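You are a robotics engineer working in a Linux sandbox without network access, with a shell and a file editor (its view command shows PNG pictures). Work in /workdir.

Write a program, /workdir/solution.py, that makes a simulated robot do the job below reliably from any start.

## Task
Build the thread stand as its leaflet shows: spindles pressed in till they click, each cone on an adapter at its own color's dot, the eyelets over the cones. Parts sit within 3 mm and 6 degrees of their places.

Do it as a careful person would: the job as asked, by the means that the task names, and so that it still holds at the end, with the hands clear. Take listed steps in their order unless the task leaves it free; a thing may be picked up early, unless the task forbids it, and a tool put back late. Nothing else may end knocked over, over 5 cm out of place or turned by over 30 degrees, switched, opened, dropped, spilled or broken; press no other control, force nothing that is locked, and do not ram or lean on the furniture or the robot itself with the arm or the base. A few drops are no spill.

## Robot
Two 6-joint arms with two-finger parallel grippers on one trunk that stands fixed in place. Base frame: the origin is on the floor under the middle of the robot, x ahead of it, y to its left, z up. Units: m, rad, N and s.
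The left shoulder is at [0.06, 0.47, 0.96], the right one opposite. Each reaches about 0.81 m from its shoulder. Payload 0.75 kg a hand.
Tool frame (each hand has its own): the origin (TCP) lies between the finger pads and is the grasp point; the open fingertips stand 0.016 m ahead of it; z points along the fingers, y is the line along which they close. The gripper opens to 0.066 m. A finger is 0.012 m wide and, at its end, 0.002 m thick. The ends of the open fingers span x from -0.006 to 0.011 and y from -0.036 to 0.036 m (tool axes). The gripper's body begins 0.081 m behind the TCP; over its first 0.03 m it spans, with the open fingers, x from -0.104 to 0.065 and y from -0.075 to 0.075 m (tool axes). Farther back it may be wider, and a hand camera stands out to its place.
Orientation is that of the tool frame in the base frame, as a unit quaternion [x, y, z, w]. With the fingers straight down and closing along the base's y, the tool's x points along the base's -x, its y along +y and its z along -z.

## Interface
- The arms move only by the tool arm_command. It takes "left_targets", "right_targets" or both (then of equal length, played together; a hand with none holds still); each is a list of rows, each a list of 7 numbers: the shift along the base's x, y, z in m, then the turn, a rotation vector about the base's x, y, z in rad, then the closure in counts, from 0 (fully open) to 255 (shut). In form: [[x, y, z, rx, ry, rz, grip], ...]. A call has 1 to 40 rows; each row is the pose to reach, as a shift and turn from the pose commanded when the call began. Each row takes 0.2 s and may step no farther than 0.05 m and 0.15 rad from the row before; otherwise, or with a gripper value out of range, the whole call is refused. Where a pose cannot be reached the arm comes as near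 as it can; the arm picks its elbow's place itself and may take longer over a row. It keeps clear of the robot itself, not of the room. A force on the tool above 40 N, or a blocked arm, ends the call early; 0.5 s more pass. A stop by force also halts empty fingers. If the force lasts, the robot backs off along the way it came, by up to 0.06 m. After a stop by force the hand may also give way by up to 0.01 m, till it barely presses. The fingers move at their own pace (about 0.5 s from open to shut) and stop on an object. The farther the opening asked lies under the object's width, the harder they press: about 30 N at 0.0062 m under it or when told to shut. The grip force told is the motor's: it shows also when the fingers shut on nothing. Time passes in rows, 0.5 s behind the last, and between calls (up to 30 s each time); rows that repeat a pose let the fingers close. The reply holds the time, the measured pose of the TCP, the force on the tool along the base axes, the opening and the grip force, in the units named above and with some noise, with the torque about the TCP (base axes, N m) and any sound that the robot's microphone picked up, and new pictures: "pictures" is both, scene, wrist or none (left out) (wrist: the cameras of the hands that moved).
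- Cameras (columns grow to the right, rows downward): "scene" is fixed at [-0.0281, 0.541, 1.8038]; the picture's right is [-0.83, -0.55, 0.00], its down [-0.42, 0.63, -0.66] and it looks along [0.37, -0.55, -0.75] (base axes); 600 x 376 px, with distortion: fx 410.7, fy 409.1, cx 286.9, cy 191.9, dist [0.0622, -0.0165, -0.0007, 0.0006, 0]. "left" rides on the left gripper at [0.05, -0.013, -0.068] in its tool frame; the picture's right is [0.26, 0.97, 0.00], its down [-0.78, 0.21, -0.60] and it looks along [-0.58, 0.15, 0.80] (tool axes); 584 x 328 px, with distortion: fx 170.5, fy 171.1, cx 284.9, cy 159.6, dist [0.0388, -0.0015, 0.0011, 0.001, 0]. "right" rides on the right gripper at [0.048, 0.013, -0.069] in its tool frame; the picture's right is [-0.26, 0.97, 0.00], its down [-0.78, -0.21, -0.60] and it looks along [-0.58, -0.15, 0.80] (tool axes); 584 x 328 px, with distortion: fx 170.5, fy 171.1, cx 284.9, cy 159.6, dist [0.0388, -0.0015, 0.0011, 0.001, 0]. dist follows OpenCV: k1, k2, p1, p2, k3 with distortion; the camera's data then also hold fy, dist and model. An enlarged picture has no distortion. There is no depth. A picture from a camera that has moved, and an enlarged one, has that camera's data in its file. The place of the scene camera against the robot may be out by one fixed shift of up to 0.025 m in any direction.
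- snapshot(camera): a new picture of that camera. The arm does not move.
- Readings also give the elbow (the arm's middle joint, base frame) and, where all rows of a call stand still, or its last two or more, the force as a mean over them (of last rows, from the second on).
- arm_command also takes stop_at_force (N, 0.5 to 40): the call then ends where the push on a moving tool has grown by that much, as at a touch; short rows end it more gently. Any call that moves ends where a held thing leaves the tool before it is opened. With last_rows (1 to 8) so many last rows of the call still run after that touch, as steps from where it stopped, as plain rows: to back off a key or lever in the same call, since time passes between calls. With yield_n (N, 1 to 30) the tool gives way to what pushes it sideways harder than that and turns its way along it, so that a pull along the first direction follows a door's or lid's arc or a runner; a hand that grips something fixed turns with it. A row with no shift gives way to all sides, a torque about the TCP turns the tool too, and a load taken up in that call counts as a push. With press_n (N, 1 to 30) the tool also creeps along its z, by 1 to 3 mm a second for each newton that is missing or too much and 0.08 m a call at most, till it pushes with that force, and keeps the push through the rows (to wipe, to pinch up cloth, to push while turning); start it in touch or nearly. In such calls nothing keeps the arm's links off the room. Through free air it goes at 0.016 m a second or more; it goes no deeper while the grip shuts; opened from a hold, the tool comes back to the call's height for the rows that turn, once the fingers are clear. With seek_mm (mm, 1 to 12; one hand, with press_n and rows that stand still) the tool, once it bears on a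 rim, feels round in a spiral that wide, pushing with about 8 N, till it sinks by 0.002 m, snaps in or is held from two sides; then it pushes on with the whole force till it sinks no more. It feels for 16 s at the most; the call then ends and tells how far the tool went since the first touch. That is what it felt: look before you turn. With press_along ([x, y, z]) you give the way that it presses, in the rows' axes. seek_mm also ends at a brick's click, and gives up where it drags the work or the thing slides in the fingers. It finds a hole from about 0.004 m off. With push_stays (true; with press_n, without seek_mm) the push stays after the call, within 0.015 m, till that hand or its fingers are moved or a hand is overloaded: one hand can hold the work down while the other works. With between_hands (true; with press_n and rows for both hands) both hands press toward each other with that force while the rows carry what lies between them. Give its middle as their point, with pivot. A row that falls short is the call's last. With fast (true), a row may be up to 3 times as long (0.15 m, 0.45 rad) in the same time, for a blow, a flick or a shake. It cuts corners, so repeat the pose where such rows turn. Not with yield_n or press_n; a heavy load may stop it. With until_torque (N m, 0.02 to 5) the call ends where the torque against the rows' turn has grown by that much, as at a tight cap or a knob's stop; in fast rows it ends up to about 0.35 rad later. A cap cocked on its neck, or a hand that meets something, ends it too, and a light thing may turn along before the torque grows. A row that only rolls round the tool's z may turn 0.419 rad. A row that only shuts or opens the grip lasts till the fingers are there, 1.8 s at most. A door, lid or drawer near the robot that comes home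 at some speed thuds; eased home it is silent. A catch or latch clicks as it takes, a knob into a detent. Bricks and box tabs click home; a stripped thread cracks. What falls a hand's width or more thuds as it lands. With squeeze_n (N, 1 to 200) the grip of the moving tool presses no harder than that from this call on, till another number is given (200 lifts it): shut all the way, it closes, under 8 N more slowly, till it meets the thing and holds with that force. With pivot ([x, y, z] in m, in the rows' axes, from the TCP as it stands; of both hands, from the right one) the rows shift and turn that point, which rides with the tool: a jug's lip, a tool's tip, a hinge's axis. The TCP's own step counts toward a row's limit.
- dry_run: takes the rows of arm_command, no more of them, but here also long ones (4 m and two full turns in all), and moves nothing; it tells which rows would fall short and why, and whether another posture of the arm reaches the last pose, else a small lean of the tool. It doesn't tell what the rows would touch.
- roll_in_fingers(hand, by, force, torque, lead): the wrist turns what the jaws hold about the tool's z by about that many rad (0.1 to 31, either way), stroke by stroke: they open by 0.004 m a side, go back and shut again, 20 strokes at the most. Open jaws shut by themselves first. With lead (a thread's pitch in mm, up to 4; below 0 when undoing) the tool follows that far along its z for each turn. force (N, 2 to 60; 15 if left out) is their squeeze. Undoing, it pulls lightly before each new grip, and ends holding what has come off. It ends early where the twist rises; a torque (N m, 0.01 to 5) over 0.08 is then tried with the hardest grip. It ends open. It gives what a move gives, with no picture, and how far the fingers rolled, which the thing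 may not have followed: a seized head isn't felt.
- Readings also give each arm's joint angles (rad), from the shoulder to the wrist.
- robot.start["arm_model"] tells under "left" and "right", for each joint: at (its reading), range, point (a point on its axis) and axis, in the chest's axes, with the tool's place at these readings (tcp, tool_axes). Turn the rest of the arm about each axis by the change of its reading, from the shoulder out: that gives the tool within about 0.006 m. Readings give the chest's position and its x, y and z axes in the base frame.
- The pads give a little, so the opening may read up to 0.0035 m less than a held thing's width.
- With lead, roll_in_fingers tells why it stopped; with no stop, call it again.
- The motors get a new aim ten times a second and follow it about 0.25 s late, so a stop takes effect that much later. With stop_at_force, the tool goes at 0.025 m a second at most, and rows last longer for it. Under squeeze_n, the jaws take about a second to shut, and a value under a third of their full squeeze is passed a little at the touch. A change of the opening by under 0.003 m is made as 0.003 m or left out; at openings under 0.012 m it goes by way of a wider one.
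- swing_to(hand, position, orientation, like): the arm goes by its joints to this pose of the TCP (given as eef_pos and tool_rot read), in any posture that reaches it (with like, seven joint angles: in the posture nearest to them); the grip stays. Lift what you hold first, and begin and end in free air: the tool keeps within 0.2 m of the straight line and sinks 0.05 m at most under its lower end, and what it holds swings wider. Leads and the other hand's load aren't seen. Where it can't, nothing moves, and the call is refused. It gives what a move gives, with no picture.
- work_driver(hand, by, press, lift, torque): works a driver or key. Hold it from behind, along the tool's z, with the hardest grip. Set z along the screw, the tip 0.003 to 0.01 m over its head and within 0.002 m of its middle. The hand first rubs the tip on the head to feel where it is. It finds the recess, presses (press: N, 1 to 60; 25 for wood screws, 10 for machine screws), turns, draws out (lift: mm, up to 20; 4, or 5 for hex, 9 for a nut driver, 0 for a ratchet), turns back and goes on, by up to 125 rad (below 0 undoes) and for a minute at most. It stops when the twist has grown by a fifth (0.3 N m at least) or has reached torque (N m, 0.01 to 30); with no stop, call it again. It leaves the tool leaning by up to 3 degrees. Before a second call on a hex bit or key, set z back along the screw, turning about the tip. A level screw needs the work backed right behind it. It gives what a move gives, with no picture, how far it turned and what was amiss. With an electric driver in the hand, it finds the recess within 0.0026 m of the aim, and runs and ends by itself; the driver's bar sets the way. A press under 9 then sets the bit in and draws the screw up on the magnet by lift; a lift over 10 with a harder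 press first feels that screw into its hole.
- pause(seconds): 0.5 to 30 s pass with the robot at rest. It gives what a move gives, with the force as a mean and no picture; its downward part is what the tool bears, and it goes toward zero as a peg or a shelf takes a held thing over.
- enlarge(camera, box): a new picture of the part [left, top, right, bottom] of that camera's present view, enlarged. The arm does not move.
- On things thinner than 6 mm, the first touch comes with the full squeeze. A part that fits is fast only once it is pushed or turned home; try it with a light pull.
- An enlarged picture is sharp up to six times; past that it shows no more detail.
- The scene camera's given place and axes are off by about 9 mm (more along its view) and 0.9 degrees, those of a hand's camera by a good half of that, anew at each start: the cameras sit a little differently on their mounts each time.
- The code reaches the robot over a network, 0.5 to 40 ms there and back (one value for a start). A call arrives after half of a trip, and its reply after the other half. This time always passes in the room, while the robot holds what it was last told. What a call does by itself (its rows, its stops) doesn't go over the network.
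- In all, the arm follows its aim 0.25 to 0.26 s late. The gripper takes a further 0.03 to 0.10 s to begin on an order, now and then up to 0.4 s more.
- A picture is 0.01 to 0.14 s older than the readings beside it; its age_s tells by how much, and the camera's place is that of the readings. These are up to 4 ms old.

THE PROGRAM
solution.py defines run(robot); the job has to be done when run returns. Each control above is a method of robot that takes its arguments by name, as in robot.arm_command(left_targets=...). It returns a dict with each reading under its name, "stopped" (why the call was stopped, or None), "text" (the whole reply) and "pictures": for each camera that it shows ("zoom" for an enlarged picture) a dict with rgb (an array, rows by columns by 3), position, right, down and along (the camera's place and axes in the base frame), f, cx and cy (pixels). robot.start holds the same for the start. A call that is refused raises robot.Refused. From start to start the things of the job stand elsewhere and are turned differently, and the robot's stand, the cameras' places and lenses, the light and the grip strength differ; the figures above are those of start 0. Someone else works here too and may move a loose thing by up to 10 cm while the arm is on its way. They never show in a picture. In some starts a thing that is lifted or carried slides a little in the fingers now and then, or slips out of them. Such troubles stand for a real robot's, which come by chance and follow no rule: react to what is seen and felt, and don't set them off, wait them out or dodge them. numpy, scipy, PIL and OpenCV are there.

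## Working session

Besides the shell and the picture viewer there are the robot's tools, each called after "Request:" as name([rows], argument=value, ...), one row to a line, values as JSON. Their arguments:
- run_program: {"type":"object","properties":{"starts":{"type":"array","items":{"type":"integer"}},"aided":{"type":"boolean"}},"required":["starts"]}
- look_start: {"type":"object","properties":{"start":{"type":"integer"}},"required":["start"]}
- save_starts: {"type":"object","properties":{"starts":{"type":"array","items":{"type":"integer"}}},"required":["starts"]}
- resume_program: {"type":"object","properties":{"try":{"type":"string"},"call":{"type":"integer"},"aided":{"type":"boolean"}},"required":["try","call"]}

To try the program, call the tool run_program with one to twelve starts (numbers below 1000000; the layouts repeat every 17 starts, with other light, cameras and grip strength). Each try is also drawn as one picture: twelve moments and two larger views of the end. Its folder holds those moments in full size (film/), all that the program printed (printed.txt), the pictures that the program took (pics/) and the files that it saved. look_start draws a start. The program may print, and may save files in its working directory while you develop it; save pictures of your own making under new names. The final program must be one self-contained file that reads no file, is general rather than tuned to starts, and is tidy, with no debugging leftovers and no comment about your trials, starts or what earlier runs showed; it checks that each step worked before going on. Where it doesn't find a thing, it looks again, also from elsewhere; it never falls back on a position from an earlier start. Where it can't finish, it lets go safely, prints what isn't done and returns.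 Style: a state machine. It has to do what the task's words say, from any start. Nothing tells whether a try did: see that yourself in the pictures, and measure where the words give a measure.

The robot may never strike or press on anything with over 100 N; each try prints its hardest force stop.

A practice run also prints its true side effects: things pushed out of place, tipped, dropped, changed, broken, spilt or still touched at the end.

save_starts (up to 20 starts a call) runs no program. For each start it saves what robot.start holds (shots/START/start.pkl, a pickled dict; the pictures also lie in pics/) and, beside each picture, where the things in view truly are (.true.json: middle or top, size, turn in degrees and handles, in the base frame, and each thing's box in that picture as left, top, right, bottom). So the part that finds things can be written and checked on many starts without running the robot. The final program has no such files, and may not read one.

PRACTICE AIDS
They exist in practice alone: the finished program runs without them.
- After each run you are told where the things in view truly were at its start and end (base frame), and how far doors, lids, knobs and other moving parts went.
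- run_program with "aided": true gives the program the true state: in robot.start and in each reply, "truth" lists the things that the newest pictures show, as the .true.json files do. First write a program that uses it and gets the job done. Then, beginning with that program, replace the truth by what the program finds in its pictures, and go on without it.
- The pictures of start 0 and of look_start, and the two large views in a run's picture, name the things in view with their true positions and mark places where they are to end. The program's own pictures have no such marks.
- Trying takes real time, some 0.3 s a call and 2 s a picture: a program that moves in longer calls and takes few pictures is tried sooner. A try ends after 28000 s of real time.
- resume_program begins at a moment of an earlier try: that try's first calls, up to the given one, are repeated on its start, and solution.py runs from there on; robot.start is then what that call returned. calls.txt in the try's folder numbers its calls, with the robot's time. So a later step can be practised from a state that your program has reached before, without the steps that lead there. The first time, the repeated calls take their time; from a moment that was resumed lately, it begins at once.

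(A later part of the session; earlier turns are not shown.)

```bash
cd /workdir/dev; cat bench.py harness.py
```

```text
from arm import *
from kinds import *
from itertools import permutations

# ---------------------------------------------------------------- keeping track of the table

SURE = 0.55
# The table's far left corner is for the chest of drawers: it is neither searched nor entered.
CORNER = Shape(grain=40.0).box(300, 500, 0, 250), shift(0.79, 0.63, TABLE)
SUPPORTS = {"base": PLATE_TOP, "rack": RACK_TOP}
HANDLED = (SPINDLE, ADAPTER, CONE, MAST, BAR)
RACKED = {"mast": [RACK_SLOT], "spindle": RACK_HOLES}


class Bench:
    """The robot's arms and cameras, and all that they have found on the table."""

    def __init__(self, robot):
        self.belief, self.things = Belief(), []
        self.arms = [Arm(self.belief, robot, side) for side in ("left", "right")]
        self.overview = Camera(self.belief, robot, "scene")
        self.front, self.back, self.wall = 0.2, 0.9, -0.8

    def other(self, arm):
        return self.arms[arm is self.arms[0]]

    def all(self, name):
        return [thing for thing in self.things if thing.kind.name == name and thing.present]

    def one(self, name):
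        return next(iter(self.all(name)), None)

    def loose(self, name):
        return [thing for thing in self.all(name) if not thing.parent]

    def mislaid(self):
        """The kinds of the things that are no longer where they were."""
        return [kind for kind in KINDS.values() if any(thing.kind is kind and thing.misses for thing in self.things)]

    def complete(self):
        """Whether all that is to be handled, and all that is tall enough to be in the way, has been found."""
        return all(len(self.all(kind.name)) == kind.count for kind in KINDS.values()
                   if kind.shape in HANDLED or kind.shape.bounds[1][2] > 0.1)

    def obstacles(self, *but):
        """The solids to keep clear of, those that may have gone included."""
        return [thing.solid for thing in self.things if thing not in but] + [CORNER]

    def solids(self, *but):
        return [thing.solid for thing in self.things if thing.present and thing not in but] + [CORNER]

    def blockers(self, camera, *but):
        """What may hide things from a camera; of its own arm, only the fingers are in front of it."""
        parts = [arm.body()[:1 if arm is camera.arm else None] for arm in self.arms]
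        return self.solids(*but) + sum(parts, [])

    def calibrate_hand(self, arm):
        """Learn where the hand's camera sits from how it sees the open fingers."""
        tips = Thing(self.belief, Kind("fingers", fingers(arm.width), "black", least_cover=0.2), np.eye(4),
                     spread(0, 0), arm)
        ends = tips.corners[tips.kind.shape.vertices[:, 2] > 0]
        near = np.r_[ends, ends - arm.pose[:3, 2] * 0.025]
        return all([arm.camera.measure(arm.camera.take(points), tips, []) for points in (None, near)])

    def panorama(self):
        """One sharp picture of the whole table from the fixed camera."""
        camera = self.overview
        whole = camera.shoot()
        self.find_table(camera.develop(whole))
        ends = np.linspace(self.wall, 0.42, 7)
        tiles = [camera.shoot(box_corners((self.front, a, TABLE), (self.front + 0.33, b, TABLE + 0.05)))
                 for a, b in zip(ends, ends[1:])]
        region = box_corners((self.front - 0.03, self.wall, TABLE), (self.back, 0.42, TABLE + 0.25))
        return camera.develop(mosaic(whole, tiles, region))

    def find_table(self, picture):
        """Where the table's front edge and the wall at its right end are."""
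        picture.pose = self.overview.pose
        mask = cv2.morphologyEx((picture.likeness("table") > 0.5).astype(np.uint8), cv2.MORPH_OPEN, np.ones((3, 3)))
        x, y, _ = picture.on_level(np.c_[columns, rows], TABLE).T
        near = (x > 0.15) & (x < 1.0) & (y > -0.95) & (y < 0.4)
        if near.sum() > 200:
            self.front, self.back = np.percentile(x[near], (0.7, 99))
            self.wall = np.percentile(y[near & (x < 0.65)], 0.5)

    def in_view(self, camera, picture, thing):
        """The share of a thing that the picture should show, unless it is too small there to tell."""
        shape, T = thing.solid
        if shape.ball[1] * picture.f[0] < 12 * np.linalg.norm(thing.middle - picture.eye):
            return 0.0
        return len(core_in_view(picture, shape, T, self.blockers(camera, thing))) / len(shape.core)

    def measure(self, camera, picture, thing):
        found = camera.measure(picture, thing, self.blockers(camera, thing))
        if found:
            thing.quality, thing.misses = max(thing.quality, found.share * found.cover), 0
        return found

    def track(self, camera, picture, thing, doubts):
        """Measure a thing; while that fails, allow for more and more that it has shifted."""
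        found = self.measure(camera, picture, thing)
        for doubt in doubts:
            if not found:
                thing.loosen(doubt)
                found = self.measure(camera, picture, thing)
        return found

    def review(self, camera, picture, things):
        """Measure those that the picture should show, and count a miss for a loose one that is plainly not there."""
        shown = {thing: self.in_view(camera, picture, thing) for thing in things}
        due = sorted((thing for thing in things if shown[thing] > 0.35), key=lambda t: -t.quality * t.kind.shape.ball[1])
        before, outcomes = self.belief.saved(), []
        # The first one measured sets the view for the others; where many of them then fail, another goes first.
        for first in range(3):
            self.belief.restore(before)
            failed = [thing for thing in due[first:] + due[:first] if not self.measure(camera, picture, thing)]
            outcomes.append((sum(thing.quality for thing in failed), first, failed, self.belief.saved()))
            if len(due) < first + 3 or sum(thing.quality > SURE for thing in failed) < 2:
                break
        _, _, failed, after = min(outcomes)
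        self.belief.restore(after)
        picture.pose = camera.pose
        for thing in failed:
            if shown[thing] > 0.7 and not thing.parent:
                self.miss(thing)

    def miss(self, thing):
        thing.quality, thing.misses = 0.0, thing.misses + 1
        if thing.misses > 3 and thing.kind.name != "base":
            self.things.remove(thing)

    def study(self, camera, picture):
        self.review(camera, picture, self.things)
        self.look_for(camera, picture, KINDS.values())

    def look_for(self, camera, picture, kinds):
        """Look in a picture for those things of these kinds that are not known surely."""
        for kind in kinds:
            if kind.name in RACKED:
                self.look_in_rack(camera, picture, kind)
            if sum(thing.quality > SURE or bool(thing.parent) for thing in self.all(kind.name)) < kind.count:
                self.look_on_table(camera, picture, kind)

    def enter(self, camera, picture, kind, seen, level):
        """Add a thing that has just been sighted; where that makes one too many, the least sure one gives way."""
        thing = Thing(self.belief, kind, kind.settled(seen, level), kind.doubt(seen, 0.04))
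        found = camera.measure(picture, thing, self.blockers(camera), seen)
        if found:
            thing.quality = found.share * found.cover
            self.things.append(thing)
            alike = [other for other in self.things if other.kind is kind]
            if len(alike) > kind.count:
                unsure = [other for other in alike if other.misses or not other.parent]
                self.replace(min(unsure, key=lambda other: other.quality), thing)

    def replace(self, old, new):
        self.things.remove(old)
        for thing in self.things:
            if thing.parent is old:
                thing.parent = new

    def look_in_rack(self, camera, picture, kind):
        for rack in self.all("rack"):
            doubt = spread((2 * MM, 4 * MM, 0), (0.7 * DEG, 0.7 * DEG, 2 * DEG), rack.pose[:3, :3])
            for T in (rack.pose @ twin @ shift(*place) for twin in rack.kind.twins for place in RACKED[kind.name]):
                blockers = self.blockers(camera)
                if self.has_room(picture, kind, T, blockers, rack):
                    found = fit(picture, kind.shape, kind.paint, T, doubt, blockers, 1)
                    if kind.matches(found) and self.has_room(picture, kind, found.pose, blockers, rack):
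                        self.enter(camera, picture, kind, found.pose, T[2, 3])

    def look_on_table(self, camera, picture, kind):
        """Explain the patches of a kind's colour that no known thing accounts for, the largest first."""
        known, spent = self.accounted_for(camera, picture, kind), ~picture.over(self.front, self.back, self.wall)
        for _ in range(2 * kind.count + 2):
            blob = self.largest_blob(picture, kind, ~(known | spent))
            if blob is None:
                return
            found, level = self.explain(camera, picture, kind, blob, known)
            if found:
                self.enter(camera, picture, kind, found.pose, level)
                known |= grown(picture.silhouette(kind.shape, found.pose), 2)
            else:
                spent |= blob

    def dot_colours(self, camera, picture):
        """The colours of the base's dots in the order of its holes, or None unless the picture leaves no doubt."""
        base = self.one("base")
        dots = apply(base.pose, DOTS)
        pixels = picture.project(dots)
        shown = picture.inside(pixels, 3) & ~hidden_by(self.blockers(camera, base), picture.eye, dots)
        likeness = np.array([sample(picture.likeness(colour), pixels) for colour in COLOURS]) * shown
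        order = max(permutations(range(4)), key=lambda order: likeness[order, range(4)].sum())
        return [COLOURS[k] for k in order] if (likeness[order, range(4)] > 0.15).sum() >= 3 else None

    def accounted_for(self, camera, picture, kind):
        """The pixels of known things, but for those on a flat top that look more like a thing of this kind."""
        known = np.zeros((picture.height, picture.width), bool)
        for thing in (thing for thing in self.things if thing.present):
            own = picture.silhouette(*thing.solid)
            if thing.kind.name in SUPPORTS and kind.shape in HANDLED:
                own &= picture.likeness(kind.paint) < np.maximum(picture.likeness(thing.kind.paint), 0.5)
            known |= grown(own, int(thing.kind.roughness * picture.f[0] / np.linalg.norm(thing.middle - picture.eye)))
        for solid in self.blockers(camera, *self.things):
            known |= picture.silhouette(*solid)
        return grown(known, 2)

    def largest_blob(self, picture, kind, free):
        """The largest patch of the kind's colour that could be a good part of such a thing."""
        seeds = ((picture.likeness(kind.paint) > 0.5) & free).astype(np.uint8)
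        _, labels, stats, middles = cv2.connectedComponentsWithStats(seeds)
        for k in 1 + np.argsort(-stats[1:, cv2.CC_STAT_AREA])[:12]:
            x, y, _ = picture.on_level(middles[k], TABLE + kind.shape.ball[0][2])[0]
            whole = picture.silhouette(kind.shape, shift(x, y) @ kind.rests[0]).sum()
            if stats[k, cv2.CC_STAT_AREA] > max(0.12 * whole, 25):
                return labels == k
        return None

    def levels(self, picture, kind, blob):
        """The heights of the tops on which a patch of the picture may lie."""
        middle, levels = np.argwhere(blob).mean(0)[::-1], [TABLE]
        for name, top in SUPPORTS.items():
            for support in self.all(name) if kind.shape in HANDLED else []:
                point = picture.on_level(middle, TABLE + top + 0.012) - EZ * 0.014
                levels += [TABLE + top] if support.kind.shape.distance(apply(inv(support.pose), point)) < 0.01 else []
        return levels

    def explain(self, camera, picture, kind, blob, known):
        """The best fit of a resting thing of this kind to a patch of its colour, if any will do, and its level."""
        blockers, fits = self.blockers(camera), [(0, 0, None, TABLE)]
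        for level in self.levels(picture, kind, blob):
            for T in self.guesses(picture, kind, blob, known, level):
                if not self.has_room(picture, kind, T, blockers) or spill(picture, kind, T, known) > kind.most_spill + 0.25:
                    continue
                doubt = kind.doubt(T, 0.002 + 0.06 * kind.shape.ball[1] + 2 * kind.roughness) + camera.level_doubt(T[:3, 3])
                found = fit(picture, kind.shape, kind.paint, T, doubt, blockers, 2)
                beside = spill(picture, kind, found.pose, known) / kind.most_spill
                if kind.matches(found) and beside < 1 and self.has_room(picture, kind, found.pose, blockers):
                    usual = np.allclose(T[2], kind.rests[0][2])
                    fits.append((merit(found) * (1 - 0.4 * beside) * (4 + usual), len(fits), found, level))
        return max(fits)[2:]

    def guesses(self, picture, kind, blob, known, level):
        """The few resting poses in which the thing accounts for most of its colour."""
        likeness, beyond = picture.likeness(kind.paint), ~picture.over(self.front, self.back, self.wall)
        hope = likeness * np.where(beyond, 1 - 0.7 * likeness.mean(where=beyond) if beyond.any() else 1, 1)
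        hope = cv2.GaussianBlur(np.where(known, 0.4, hope).astype(np.float32), (0, 0), 1.5)
        hope[[0, -1]] = hope[:, [0, -1]] = 0.3
        tilts = kind.tilts + kind.leanings
        poses = np.array([T for tilt in tilts for T in placings(picture, kind, tilt, level, blob, hope)])
        masks = (picture.silhouette(kind.shape, T) for T in poses)
        gains = [(hope[mask] - 0.4).sum() * (blob[mask].sum() > 0.08 * mask.sum()) for mask in masks]
        gains = gains * (poses[:, 0, 3] > self.front)
        places = np.c_[poses[:, :2, 3] / kind.shape.ball[1], 2 * poses[:, :3, 2], poses[:, :2, 1] * (not kind.round)]
        chosen = distinct(np.arange(len(poses)), places, gains, 0.5, min(3 * len(tilts), 8))
        guesses = [poses[k] for k in chosen if gains[k] > max(0.6 * gains.max(), 0)]
        if kind.symmetry == 1 and kind.most_yaw == np.pi:
            middles = [apply(T, kind.shape.core.mean(0)) for T in guesses]
            guesses += [flat(2 * x, 2 * y, 0, np.pi) @ T for T, (x, y, _) in zip(guesses, middles)]
        return guesses

    def has_room(self, picture, kind, T, blockers, *but):
        """Whether most of such a thing would be in plain view, and not inside another one."""
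        core = apply(T, kind.shape.core)
        skins = {other.shape: 2 * other.roughness for other in KINDS.values()}
        return (len(core_in_view(picture, kind.shape, T, blockers)) > 0.5 * len(core)
                and all((shape.distance(apply(inv(S), core)) < skins.get(shape, 0) - 0.8 * MM).mean() < 0.2
                        for shape, S in self.solids(*but)))


def placings(picture, kind, tilt, level, blob, hope):
    """Poses at rest with that tilt which put the thing onto the blob, and as much of it as can be onto hopeful pixels."""
    rng, rest = np.random.default_rng(0), shift(z=level - TABLE) @ kind.resting(tilt)
    turns, radius = bool(tilt % 180) or not kind.round, kind.shape.ball[1]
    core, n = apply(rest, kind.shape.core[::2]), 4000 if turns else 400
    rays, yaws = picture.rays(rng.choice(np.argwhere(blob)[:, ::-1], n)), rng.uniform(-1, 1, n) * kind.most_yaw * turns
    pinned = np.einsum("nij,nj->ni", turn(0, 1, yaws), rng.choice(core, n))
    offsets = picture.eye + rays * ((pinned[:, 2] - picture.eye[2]) / rays[:, 2])[:, None] - pinned
    tries = np.c_[offsets[:, :2], yaws]
    for stray in (0.12, 0.05, 0):
        points = core @ turn(0, 1, -tries[:, 2]) + tries[:, None] * (1, 1, 0)
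        places = np.c_[tries[:, :2] / radius, np.cos(tries[:, 2]), np.sin(tries[:, 2])]
        best = distinct(tries, places, sample(hope, picture.project(points)).mean(1), 0.2, 16)
        jitter = rng.normal(size=(40, 1, 3)) * (radius, radius, turns) * stray
        tries = np.r_[best, (best + jitter).reshape(-1, 3)]
    return [flat(x, y, 0, yaw) @ rest for x, y, yaw in best]


def spill(picture, kind, T, known):
    """How much that looks like the thing lies round it; a true sighting stands out from its surroundings."""
    own = picture.silhouette(kind.shape, T)
    ring = grown(own, 6) & ~grown(own, 2)
    alike = np.where(known | (kind.shape is not MAST), picture.likeness(kind.paint), picture.likeness(kind.sheen))
    return alike[ring].sum() / max(ring.sum(), 1)
"""dev only: logging, state pickles, overlays"""
import os; os.environ['OMP_NUM_THREADS']=os.environ['OPENBLAS_NUM_THREADS']='1'
import resource,sys,time,pickle,glob,re,traceback
import job,shapes,kinds,belief,arm as armmod,bench as benchmod,plan
from job import *
from dbg import draw,label,mmdeg,sheet
cv2.setNumThreads(1)
np.set_printoptions(precision=2,suppress=True,linewidth=200)
SH={k:v for k,v in vars(shapes).items() if isinstance(v,Shape)}
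LOG=None
def log(*a):
    if LOG: print(*a,file=LOG,flush=True)
class Rec:
    def __init__(s,r,n=0): s.r=r; s.start=r.start; s.n=n; s.truth=[]; s.Refused=getattr(r,'Refused',Exception); s.last=None; s.moves=[]
    def __getattr__(s,name):
        f=getattr(s.r,name)
        def call(**k):
            s.n+=1; r=f(**k); s.last=r
            if r.get('truth'): s.truth=r['truth']
            if name=='arm_command':
                side='left' if 'left_targets' in k else 'right'; rows=k[side+'_targets']
                s.moves.append((s.n,side,np.array(rows),r[side+'_joint angles'],r[side+'_eef_pos'],r[side+'_tool_rot'],r['stopped'],'press_n' in k,r['t'])); pickle.dump((s.moves,{a:b for a,b in s.start.items() if a!='pictures'}),open('moves.pkl','wb'))
                ex={a:b for a,b in k.items() if a not in('left_targets','right_targets','pictures')}
                snd=[l for l in r['text'].split('\n') if not re.match(r'((t|left_\w+( \w+)?|right_\w+( \w+)?|chest \w+|truth|stops so far):|\w+ joints allow|stopped in row)',l) and l.strip()]
                log(f"#{s.n} {side[0]} {len(rows)} rows g{rows[-1][6]} {ex or ''} F{np.array(r[side+'_force'])} w{r[side+'_grip_width']*1e3:.1f} {r['stopped'] or ''} {' | '.join(snd)[:500]}")
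            return r
        return call
class Pk(pickle.Pickler):
    def persistent_id(s,o):
        if isinstance(o,Rec): return 'robot'
        if o is CORNER[0]: return 'corner:'
        if isinstance(o,Shape): return 'shape:'+next((k for k,v in SH.items() if v is o),'THIMBLE')
        if isinstance(o,Kind): return 'kind:'+o.name
class Un(pickle.Unpickler):
    def persistent_load(s,p):
        if p=='robot': return s.robot
        a,b=p.split(':'); return CORNER[0] if a=='corner' else SH[b] if a=='shape' else KINDS.get(b)
def load(fn,robot=None):
    u=Un(open(fn,'rb')); u.robot=robot; return u.load()
def save(b,fn): Pk(open(fn,'wb')).dump(b)
def desc(g):
    pt=apply(g.pose,(PAD_MIDDLE,0,.006))
    return f"h{pt[2]*1e3:.0f} w{g.width*1e3:.0f}/{g.opening*1e3:.0f} l{np.sign(-g.pose[2,0]+1e-9)*angle(g.pose[:3,2],-EZ)/DEG:.0f} c{g.cost:.1f}"
REC=None; PIC={}
def flush():
    if PIC.get('im') is not None: cv2.imwrite(f"ov/{PIC['n']:03d}.jpg",label(PIC['im'],f"{PIC['n']} "+' '.join(PIC['txt'])),[1,88])
    PIC.clear()
def install():
    M0=Camera.measure; G0=Arm.glide; T0=Arm.travel
    def measure(s,picture,thing,blockers,seen=None):
        T=inv(s.pose)@thing.pose; f=M0(s,picture,thing,blockers,seen)
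        if PIC.get('p') is not picture: flush(); PIC.update(p=picture,n=REC.n,im=None,txt=[])
        d=gap(inv(s.pose)@thing.pose,T); picture.pose=s.pose
        PIC['im']=draw(picture,[thing.solid],blockers=blockers,im=PIC['im'],col=(255,0,255) if f else (0,0,255)); PIC['txt'].append(thing.kind.name[:4]+(f'{f.share:.2f}' if f else 'X'))
        log(f"   #{REC.n} {s.name} {'new ' if seen is not None else ''}{thing.kind.name} "+(f"sh{f.share:.2f} cov{f.cover:.2f} sup{f.support:.0f} d{mmdeg(d)}" if f else 'FAILED'))
        return f
    def glide(s,T,*a,**k):
        r=G0(s,T,*a,**k); log(f'      glide miss {mmdeg(gap(s.pose,T))}'); return r
    def travel(s,way):
        r=T0(s,way); log(f'      travel {len(way)-1} legs miss {mmdeg(gap(s.pose,tool_at(s.side,way[-1])))} q{s.joints} off{s.offset/DEG} st{s.stickiness}'); return r
    S0=Builder.sight; P0=Arm.push; H0=Builder.take_hold
    def sight(s,camera):
        r=S0(s,camera); log(f'      sight {camera.name} h{s.height/MM:.1f} miss{apply(inv(s.target)@s.part.pose,EZ*-PEG*s.step.clicks)[:2]/MM} tilt{mmdeg(gap(s.part.pose,s.target@s.twist))[3:]} sd{s.height_doubt/MM:.2f}'); return r
    def push(s,q,point,force):
        z=s.pose[2,3]; r=P0(s,q,point,force); log(f'      push {-force[2]} sank {(z-s.pose[2,3])/MM:.1f} click {s.clicked}'); return r
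    def take_hold(s,arm,g):
        log(f'      GRIP {arm.side} {desc(g)} at {s.part.middle} tilt {angle(s.part.pose[:3,2],EZ)/DEG:.0f}'); return H0(s,arm,g)
    Builder.sight=sight; Arm.push=push; Builder.take_hold=take_hold
    def say(*a):
        print(f'#{REC.n}',*a); log('!!',*a)
        if sys.exc_info()[0] not in (None,Setback): traceback.print_exc(file=sys.stdout)
    job.print=say
    C0=Arm.come_down; K0=Arm.sink
    def come_down(s,T):
        r=C0(s,T); log(f'      stroke miss {mmdeg(gap(s.pose,T))} trim {s.trim*1e3}'); return r
    def sink(s,d):
        T=s.pose; r=K0(s,d); log(f'      sink {d/MM:.0f} moved {mmdeg(gap(s.pose,T))}'); return r
    Arm.come_down=come_down; Arm.sink=sink
    Camera.measure=measure; Arm.glide=glide; Arm.travel=travel
def run(robot,resume=None,until=lambda b:False,tweak=None):
    global LOG,REC
    LOG=open('log.txt','w'); os.makedirs('ov',exist_ok=True); os.makedirs('st',exist_ok=True); install()
    REC=Rec(robot,resume[1] if resume else 0); t0=time.time()
    b=load(sorted(glob.glob(f'/workdir/runs/{resume[0]}/st/{resume[1]:04d}_*'))[0],REC) if resume else Builder(REC)
    if tweak: tweak(b)
    try:
        while b.state is not State.END and not until(b):
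            k=sum(1 for s in b.steps if s.part)
            log(f"== call {REC.n} {b.state.name} {b.step.name if b.step else ''} done {k} wall {time.time()-t0:.0f} cpu {time.process_time():.0f}")
            save(b,f'st/{REC.n:04d}_{b.state.name}.pkl'); b.advance()
    except Exception: traceback.print_exc(file=sys.stdout)
    flush(); save(b,f'st/{REC.n:04d}_zend.pkl'); pickle.dump(REC.truth,open('truth.pkl','wb'))
    print(f'done {sum(1 for s in b.steps if s.part)} calls {REC.n} wall {time.time()-t0:.0f} cpu {time.process_time():.0f} rss {resource.getrusage(0).ru_maxrss//1024}')
```

```bash
cd /workdir/dev; cat plan.py
```

```text
from bench import *

# ---------------------------------------------------------------- planning grips and ways

DOWN = np.diag([-1.0, 1.0, -1.0])
PAD_MIDDLE = 0.003
STAND_OFF = 0.055
HOVER = 0.015
LIFT = 0.04
PASS_COST, RELAY_COST = 3.0, 8.0
# The least room, and ample room, for the fingers, the rest of the hand, the forearm and a load.
AT_WORK = np.array([(1.2, 7), (5, 20), (10, 25), (1, 5)]) * MM
ON_THE_WAY = np.array([(2, 25), (4, 30), (8, 30), (2, 25)]) * MM

# Where each shape may be gripped: the point and the width (mm), the jaws' turn (degrees), and how bad a place it is.
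HOLDS = {SPINDLE: [((0, 0, z), 11, 0 * EZ, cost) for z, cost in ((17, 0.2), (25, 0), (33, 0.15), (42, 0.5), (52, 0.9))]
         + [((-16, 0, 2), 4, 90 * EX, 1)],
         ADAPTER: [((0, 0, 16), 22.5, 0 * EZ, 0), ((0, 0, 7), 24, 0 * EZ, 1), ((0, 0, 21), 21.5, 0 * EZ, 0.6)],
         CONE: [((0, 0, 57), 34.5, 0 * EZ, 0), ((0, 0, 25), 40, 0 * EZ, 1)],
         MAST: [((0, 0, z), width, spin * EZ, cost) for width, spin in ((24, 0), (8, 90))
                for z, cost in ((50, 0.3), (80, 0), (100, 0), (122, 0.1))]
         + [((x, 0, 80), 24, 0 * EZ, 2.5) for x in (-4.5, 4.5)],
         BAR: [(point, width, (spin + half) * EZ, cost) for half in (0, 180) for point, width, spin, cost in
               (((0, 0, 14), 32, 0, 0), ((0, 0, 10), 20, 90, 0.2), ((0, 66, 3), 10, 90, 4), ((0, -66, 3), 10, 90, 4))]}
Grip = namedtuple("Grip", "pose width opening cost")
Option = namedtuple("Option", "cost choice")
NO_OPTION = Option(np.inf, None)


def between(a, A, b, B, enough):
    """The room between two placed shapes, if it is less than enough."""
    T, room = inv(A) @ B, enough
    for shape, points in ((a, apply(T, b.cloud)), (b, apply(inv(T), a.vertices))):
        near = ((points > shape.bounds[0] - enough) & (points < shape.bounds[1] + enough)).all(1)
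        if near.any():
            room = min(room, shape.distance(points[near]).min())
    return room


def hand(side, T, width):
    return [(fingers(round(width, 3)), T), (PALM[side], T)]


class Space:
    """The free room among some solids, over the table and short of the wall."""

    def __init__(self, solids, floor=-np.inf, wall=-np.inf):
        self.solids, self.floor, self.wall = solids, floor, wall
        self.middles = np.array([apply(T, shape.ball[0]) for shape, T in solids])
        self.radii = np.array([shape.ball[1] for shape, _ in solids])

    def room(self, shape, T, enough):
        _, y, z = apply(T, shape.vertices).min(0)
        room = min(enough, z - self.floor, y - self.wall)
        apart = np.linalg.norm(self.middles - apply(T, shape.ball[0]), axis=1) - self.radii - shape.ball[1]
        for k in np.argsort(apart):
            if room > max(apart[k], 0):
                room = between(shape, T, *self.solids[k], room)
        return room

    def crowding(self, parts, margins=AT_WORK):
        """0 where all of an arm's parts have ample room, 1 or more where one has too little."""
        worst = 0.0
        for (shape, T), (least, ample) in zip(parts, margins):
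            if worst < 1:
                worst = max(worst, (ample - self.room(shape, T, ample)) / (ample - least))
        return worst

    def cost(self, stages):
        """The cost of the most crowded of several stages of a move."""
        worst = 0.0
        for parts in stages:
            worst = max(worst, self.crowding(parts))
            if worst >= 1:
                return np.inf
        return 4 * worst ** 2


def space_for(bench, arm, *but):
    return Space(bench.obstacles(arm.load, *but) + bench.other(arm).body(), TABLE, bench.wall)


def nearest_arm(bench, T):
    return min(bench.arms, key=lambda arm: np.linalg.norm(SHOULDER[arm.side] - T[:3, 3]))


def limb(side, q, width):
    """Fingers, hand and forearm at a posture."""
    points, _, tool = chain(side, q)
    return hand(side, tool, width) + [(LINK, along(points[3] - points[2], points[2]))]


def laden(arm, q):
    """Fingers, hand, forearm and load, if any, at a posture."""
    parts = limb(arm.side, q, arm.width)
    return parts + [(arm.load.kind.shape, parts[0][1] @ arm.load.local)] if arm.load else parts


def backing(side, T, width, distances=(0, 0.025, STAND_OFF)):
    """The stages of a hand that comes up to, or backs off from, the pose T."""
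    return (limb(side, joints_for(side, T @ shift(z=-d)), width) for d in distances)


def ease(side, tools, lift=0.0):
    """The strain of working at these tool poses, backing off from them, and rising from them."""
    stages = [joints_for(side, T) for T in (tools, tools @ shift(z=-STAND_OFF), shift(z=lift) @ tools)]
    smooth = np.ptp(stages, axis=0).max(-1) < 1.2
    return np.where(smooth, np.mean([strain(q) for q in stages], axis=0), np.inf)


def brink(bench, T):
    """How likely a part carried there is to go over the table's front edge if it drops: 0 to 1."""
    return np.clip(1 - (T[..., 0, 3] - bench.front) / (0.05 + 0.5 * np.abs(T[..., 2, 3] - TABLE)), 0, 1)


def from_above(tools):
    """Which tool poses suit work on the table: pointing down, the jaws about level, and no part too low."""
    clear = [(tools[..., 2, :3] @ shape.vertices.T).min(-1) + tools[..., 2, 3] > TABLE + least + 0.3 * MM
             for (shape, _), (least, _) in zip(hand("right", tools, 0.03), AT_WORK)]
    return (tools[..., 2, 2] < -0.55) & (np.abs(tools[..., 2, 1]) < 0.15) & clear[0] & clear[1]


def cheapest(estimates, settle, limit=300, best=NO_OPTION):
    """The best option that settle(*index) gives, trying the indices in the order of their low estimates."""
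    for k in np.argsort(estimates, axis=None, kind="stable")[:limit]:
        if not estimates.flat[k] < best.cost - 0.15:
            break
        extra, choice = settle(*np.unravel_index(k, estimates.shape))
        if estimates.flat[k] + extra < best.cost:
            best = Option(estimates.flat[k] + extra, choice)
    return best


@lru_cache(maxsize=None)
def grips_on(shape, camera):
    """The tool poses in a shape's frame, leaning either way, in which the open hand has room round it."""
    grips, itself = [], Space([(shape, np.eye(4))])
    for point, width, spin, cost in HOLDS[shape]:
        for lean in np.arange(-165, 180, 15) * DEG:
            R = rot(spin * DEG) @ rot(-EY * lean) @ DOWN
            for depth, play, extra in ((4, 7, 0), (9, 7, 0.4), (9, 4, 1.2), (12, 5, 2.0)):
                T = pose(R, np.array(point) * MM) @ shift(-PAD_MIDDLE, 0, -depth * MM)
                opening = (width + 2 * play) * MM
                crowding = itself.crowding(hand("right", T, opening), AT_WORK * (1, 0.55))
                if crowding < 1 and shape.distance((T @ camera.told_mount)[:3, 3]) > 0.025:
                    unseen = 2.5 * blur(camera, shape, T, width * MM) / MM
                    grips.append(Grip(T, width * MM, opening, cost + extra + 2 * crowding ** 2 + unseen))
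    return grips


def blur(camera, shape, T, width):
    """How unsure the hand's camera leaves the sideways place of the foot of a shape that is gripped at T."""
    camera.view.pose = T @ camera.told_mount
    line = outline(camera.view, shape, np.eye(4), [(fingers(width), T)])
    J = leverage(camera.view, line, np.zeros(3))
    doubt = np.linalg.inv(J.T @ (J * line.weights[:, None]) + np.linalg.inv(spread(2 * MM, 4 * DEG)))
    return np.sqrt(doubt[0, 0] + doubt[1, 1])


class Plan:
    """How one part gets to its seat: in the grip it is picked with, by way of the other hand, or of the table."""

    # What handing over from each grip costs beyond the best case; it is much the same for any seat.
    pass_costs = {}

    def __init__(self, bench, part, seat, lead):
        self.bench, self.part, self.lead, kind = bench, part, lead, part.kind
        self.fitter, self.space = nearest_arm(bench, seat), Space(bench.obstacles(part), TABLE, bench.wall)
        self.seats, self.grips = seat @ kind.twins, grips_on(kind.shape, self.fitter.camera)
        self.poses = kind.twins @ np.array([grip.pose for grip in self.grips])[:, None]
        self.costs = np.array([grip.cost for grip in self.grips])
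        self.seat_estimates = self.seat_ease(seat @ self.poses).min(1)
        self.least = (self.seat_estimates + self.costs).min()
        self.seat_cost = lru_cache(None)(lambda k: self.seating(self.grips[k]).cost)
        self.rests = kind.rests
        self.relay_costs = np.min([np.where(from_above(rest @ self.poses).any(1), self.least + RELAY_COST + 2 * n, np.inf)
                                   for n, rest in enumerate(self.rests)], axis=0)

    def seat_ease(self, tools):
        return ease(self.fitter.side, tools, self.lead + HOVER) + 1.5 * (1 + tools[..., 2, 2])

    def seating(self, grip):
        """The best way round to seat the part in this grip: its pose on the seat."""
        side, tools = self.fitter.side, self.seats @ grip.pose

        def settle(k):
            lifted = [limb(side, joints_for(side, shift(z=z) @ tools[k]), grip.width)
                      for z in (self.lead / 2, self.lead + HOVER)]
            return self.space.cost([*backing(side, tools[k], grip.opening), *lifted]), self.seats[k]
        return cheapest(self.seat_ease(tools), settle)

    def picking(self, best, aside=False):
        """The part, an arm and a grip to pick it up with, for its seat or to be laid aside, if that beats the best."""
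        tools, arms = self.part.pose @ self.poses, self.bench.arms
        onward = np.array([self.relay_costs if aside else self.onward_estimates(arm) for arm in arms])
        estimates = np.array([ease(arm.side, tools, LIFT) for arm in arms]) + (self.costs + onward)[..., None]

        def settle(a, k, j):
            arm, grip = arms[a], self.grips[k]._replace(pose=self.poses[k, j])
            lifted = limb(arm.side, joints_for(arm.side, shift(z=LIFT) @ tools[k, j]), grip.width)
            cost = self.space.cost([*backing(arm.side, tools[k, j], grip.opening), lifted])
            if np.isfinite(cost) and not aside:
                cost += self.onward_cost(arm, k) - onward[a, k]
            return cost, (self.part, arm, grip)
        return cheapest(estimates, settle, 6000, best)

    def onward_estimates(self, arm):
        """Low estimates of what is still to do once the arm holds the part, for each grip."""
        return np.minimum(self.seat_estimates if arm is self.fitter else PASS_COST + self.least, self.relay_costs)

    def onward_cost(self, arm, k):
        if arm is self.fitter:
            return min(self.seat_cost(k), self.relay_costs[k])
        key = self.part.kind, k
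        if key not in self.pass_costs:
            self.pass_costs[key] = max(self.taking(arm, self.grips[k], self.hands_cost).cost - self.least, 0)
        return min(PASS_COST + self.least + self.pass_costs[key], self.relay_costs[k])

    def hands_cost(self, giver, held, grip):
        """How much the two hands crowd each other while one comes up and the other leaves."""
        cost, pairs = 0.0, ((giver, held, self.bench.other(giver), grip), (self.bench.other(giver), grip, giver, held))
        for holder, hold, mover, move in pairs:
            if np.isfinite(cost):
                space = Space(hand(holder.side, hold.pose, hold.width))
                cost += space.cost(hand(mover.side, move.pose @ shift(z=-d), move.opening) for d in (0, 0.03))
        return Option(cost, grip)

    def taking(self, giver, held, judge):
        """The best grip for the fitting hand to take the part over with, if that beats laying it down."""
        apart = np.linalg.norm(self.poses[..., :3, 3] - held.pose[:3, 3], axis=-1)
        facing = self.poses[..., :3, 2] @ held.pose[:3, 2]
        estimates = (self.costs + self.seat_estimates)[:, None] + np.maximum(facing + 0.3, 0)
        estimates = np.where((facing < 0.35) & (apart > 0.016), estimates, np.inf)

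        def settle(k, j):
            cost, choice = judge(giver, held, self.grips[k]._replace(pose=self.poses[k, j]))
            return cost + (self.seat_cost(k) - self.seat_estimates[k] if np.isfinite(cost) else 0), choice
        return cheapest(estimates, settle, 300, Option(self.least + RELAY_COST - PASS_COST, None))

    def passing(self, giver, held):
        """The part's pose where the hands meet, and the other hand's grip."""
        rng, taker = np.random.default_rng(0), self.bench.other(giver)
        meetings = np.tile(np.eye(4), (16000, 1, 1))
        meetings[:, :3, :3] = Rotation.random(len(meetings), rng).as_matrix()
        low = np.array([max(self.bench.front + 0.03, 0.38), -0.14, TABLE + 0.11])
        meetings[:, :3, 3] = low + rng.random((len(meetings), 3)) * (0.12, 0.28, 0.2)
        meetings = meetings @ inv(shift(*self.part.kind.shape.ball[0]))
        giving = ease(giver.side, meetings @ held.pose) + 6 * (meetings[:, 2, 3] - low[2]) + 1.5 * brink(self.bench, meetings)
        best = np.argsort(giving)[:3000]
        meetings, giving = meetings[best], giving[best]

        def judge(giver, held, grip):
            cost = self.hands_cost(giver, held, grip).cost
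            if not np.isfinite(cost):
                return NO_OPTION

            def settle(k):
                stages = [*backing(giver.side, meetings[k] @ held.pose, held.opening, (0, STAND_OFF)),
                          *backing(taker.side, meetings[k] @ grip.pose, grip.opening, (0, STAND_OFF))]
                worst = max(self.space.crowding(parts, ON_THE_WAY * 1.5) for parts in stages)
                return 4 * worst ** 2 if worst < 1 else np.inf, (meetings[k], grip)
            meeting = cheapest(giving + ease(taker.side, meetings @ grip.pose), settle, 40)
            return Option(cost + meeting.cost - giving[0], meeting.choice)
        return self.taking(giver, held, judge)

    def laying(self, arm):
        """A pose in which the arm can lay the part on the table, clear of everything and easy to pick up again."""
        rng, bench, kind, best = np.random.default_rng(0), self.bench, self.part.kind, NO_OPTION
        spots = rng.uniform((bench.front + 0.05, bench.wall + 0.12, 0, -np.pi), (bench.front + 0.3, 0.42, 0, np.pi), (5000, 4))
        spots, beside = np.array([flat(*spot) for spot in spots]), Space(self.space.solids)

        def settle(k):
            room = beside.room(kind.shape, places[k], 0.05)
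            if room < 0.015 or apply(places[k], kind.shape.vertices)[:, 0].min() < bench.front + 0.03:
                return NO_OPTION
            picker, grip, _ = regrips[later[:, k].argmin()]
            return 60 * (0.05 - room) + self.space.cost([*backing(arm.side, tools[k], arm.grip.opening),
                                                         *backing(picker.side, spots[k] @ grip.pose, grip.opening)]), places[k]
        for poses, rest, cost in self.releases(arm):
            regrips = self.regrips(rest) if len(poses) and cost < best.cost else []
            if regrips:
                places = spots @ rng.choice(poses, len(spots))
                tools = places @ arm.grip.pose
                later = np.array([ease(picker.side, spots @ grip.pose, LIFT) + cost for picker, grip, cost in regrips])
                best = cheapest(cost + ease(arm.side, tools, LIFT) + later.min(0), settle, 2000, best)
        return best

    def releases(self, arm):
        """The part's poses over the room's origin in which the arm can let it go, the rest it comes to, and a cost."""
        kind, grip = self.part.kind, arm.grip
        for rest in self.rests:
            poses = rest @ kind.twins
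            yield poses[from_above(poses @ grip.pose)], rest, 0
        # Failing those, it is let go aslant with its lowest point on the table, and settles by itself.
        for lean in range(-30, 50, 15):
            tool = pose(rot(-EY * lean * DEG) @ DOWN)
            T = tool @ inv(grip.pose)
            parts = zip([*hand(arm.side, tool, grip.opening), (kind.shape, T)], (4 * MM, 9 * MM, MM))
            lowest = min(apply(S, shape.vertices)[:, 2].min() - margin for (shape, S), margin in parts)
            x, y, z = apply(T, kind.shape.ball[0])
            yield np.array([shift(-x, -y, TABLE - lowest) @ T]), self.rests[0], 30 + 300 * (z - lowest)

    def regrips(self, rest):
        """For either arm, the few best grips on the part as it rests so: the arm, the grip and the cost from there on."""
        tools, regrips = rest @ self.poses, []
        handy = from_above(tools)
        for arm in self.bench.arms:
            estimates = np.where(handy.any(1), self.costs + self.onward_estimates(arm), np.inf)
            for k in np.argsort(estimates)[:min(16, np.isfinite(estimates).sum())]:
                cost = self.costs[k] + self.onward_cost(arm, k) if arm is self.fitter else estimates[k] + 2
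                regrips.append((arm, self.grips[k]._replace(pose=tools[k, handy[k].argmax()]), cost))
        return regrips


def tucked(waist):
    return np.array([waist, -0.62, 1.75, 0.0, 1.85, 0.0])


def lookout(space, arm, point):
    """An easy posture from which the hand's camera looks down on a point, past the open fingers."""
    facing = np.arctan2(*(point - SHOULDER[arm.side])[1::-1])
    eye, gaze = arm.camera.local[:3, 3], unit((-0.3, 0, 1))
    views = [(pose(rot(EZ * facing * share) @ rot(-EY * lean * DEG) @ DOWN, point) @ shift(*-(eye + gaze * distance)),
              (lean / 40) ** 2 + 8 * abs(distance - 0.33))
             for share in (0.3, 0.65, 1) for lean in range(-30, 50, 10) for distance in (0.27, 0.33, 0.39)]
    postures = joints_for(arm.side, np.array([T for T, _ in views]))

    def settle(k):
        crowding = space.crowding(limb(arm.side, postures[k], arm.width), ON_THE_WAY * 2)
        return 4 * crowding ** 2 if crowding < 1 else np.inf, postures[k]
    return cheapest(strain(postures) + [cost for _, cost in views], settle).choice


def route(bench, arm, goal):
    """The postures to pass through on the best way to the goal, or None where every way is blocked."""
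    def exits(q):
        T = tool_at(arm.side, q)
        near = [joints_for(arm.side, shift(z=up) @ T @ shift(z=-back))
                for back, up in ((0, 0.05), (0.05, 0), (0, 0.11), (0.05, 0.09))]
        near = [[q]] + [[q, p] for p in near if np.isfinite(strain(p)) and np.abs(p - q).max() < 1]
        return near + [way + [tucked(q[0])] for way in near]

    @lru_cache(maxsize=None)
    def leg_cost(a, b):
        count, total = int(sweep(a, b) / 0.02) + 1, 0.0
        for q in np.linspace(a, b, count + 1)[1:]:
            parts = laden(arm, q)
            crowding = space.crowding(parts, ON_THE_WAY)
            if crowding > tightest:
                return np.inf
            total += (crowding ** 2 + (0.2 * brink(bench, parts[-1][1]) if arm.load else 0)) * sweep(a, b) / count
        return total

    def settle(k):
        cost = 0.0
        for a, b in zip(ways[k], ways[k][1:]):
            cost += 60 * leg_cost(tuple(a), tuple(b)) if np.isfinite(cost) else 0
        return cost, ways[k]

    space = space_for(bench, arm)
    tightest = max(1.0, *(space.crowding(laden(arm, q), ON_THE_WAY) + 0.02 for q in (arm.posture, goal)))
    ways = [out + back[::-1] for out in exits(arm.posture) for back in exits(goal)]
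    lengths = np.array([sum(sweep(a, b) + 0.03 for a, b in zip(way, way[1:])) for way in ways])
    return cheapest(lengths, settle).choice


def sweep(a, b):
    """Roughly how far the hand travels between two postures."""
    return np.linalg.norm(np.subtract(a, b) * (0.5, 0.5, 0.4, 0.22, 0.22, 0.12))
```

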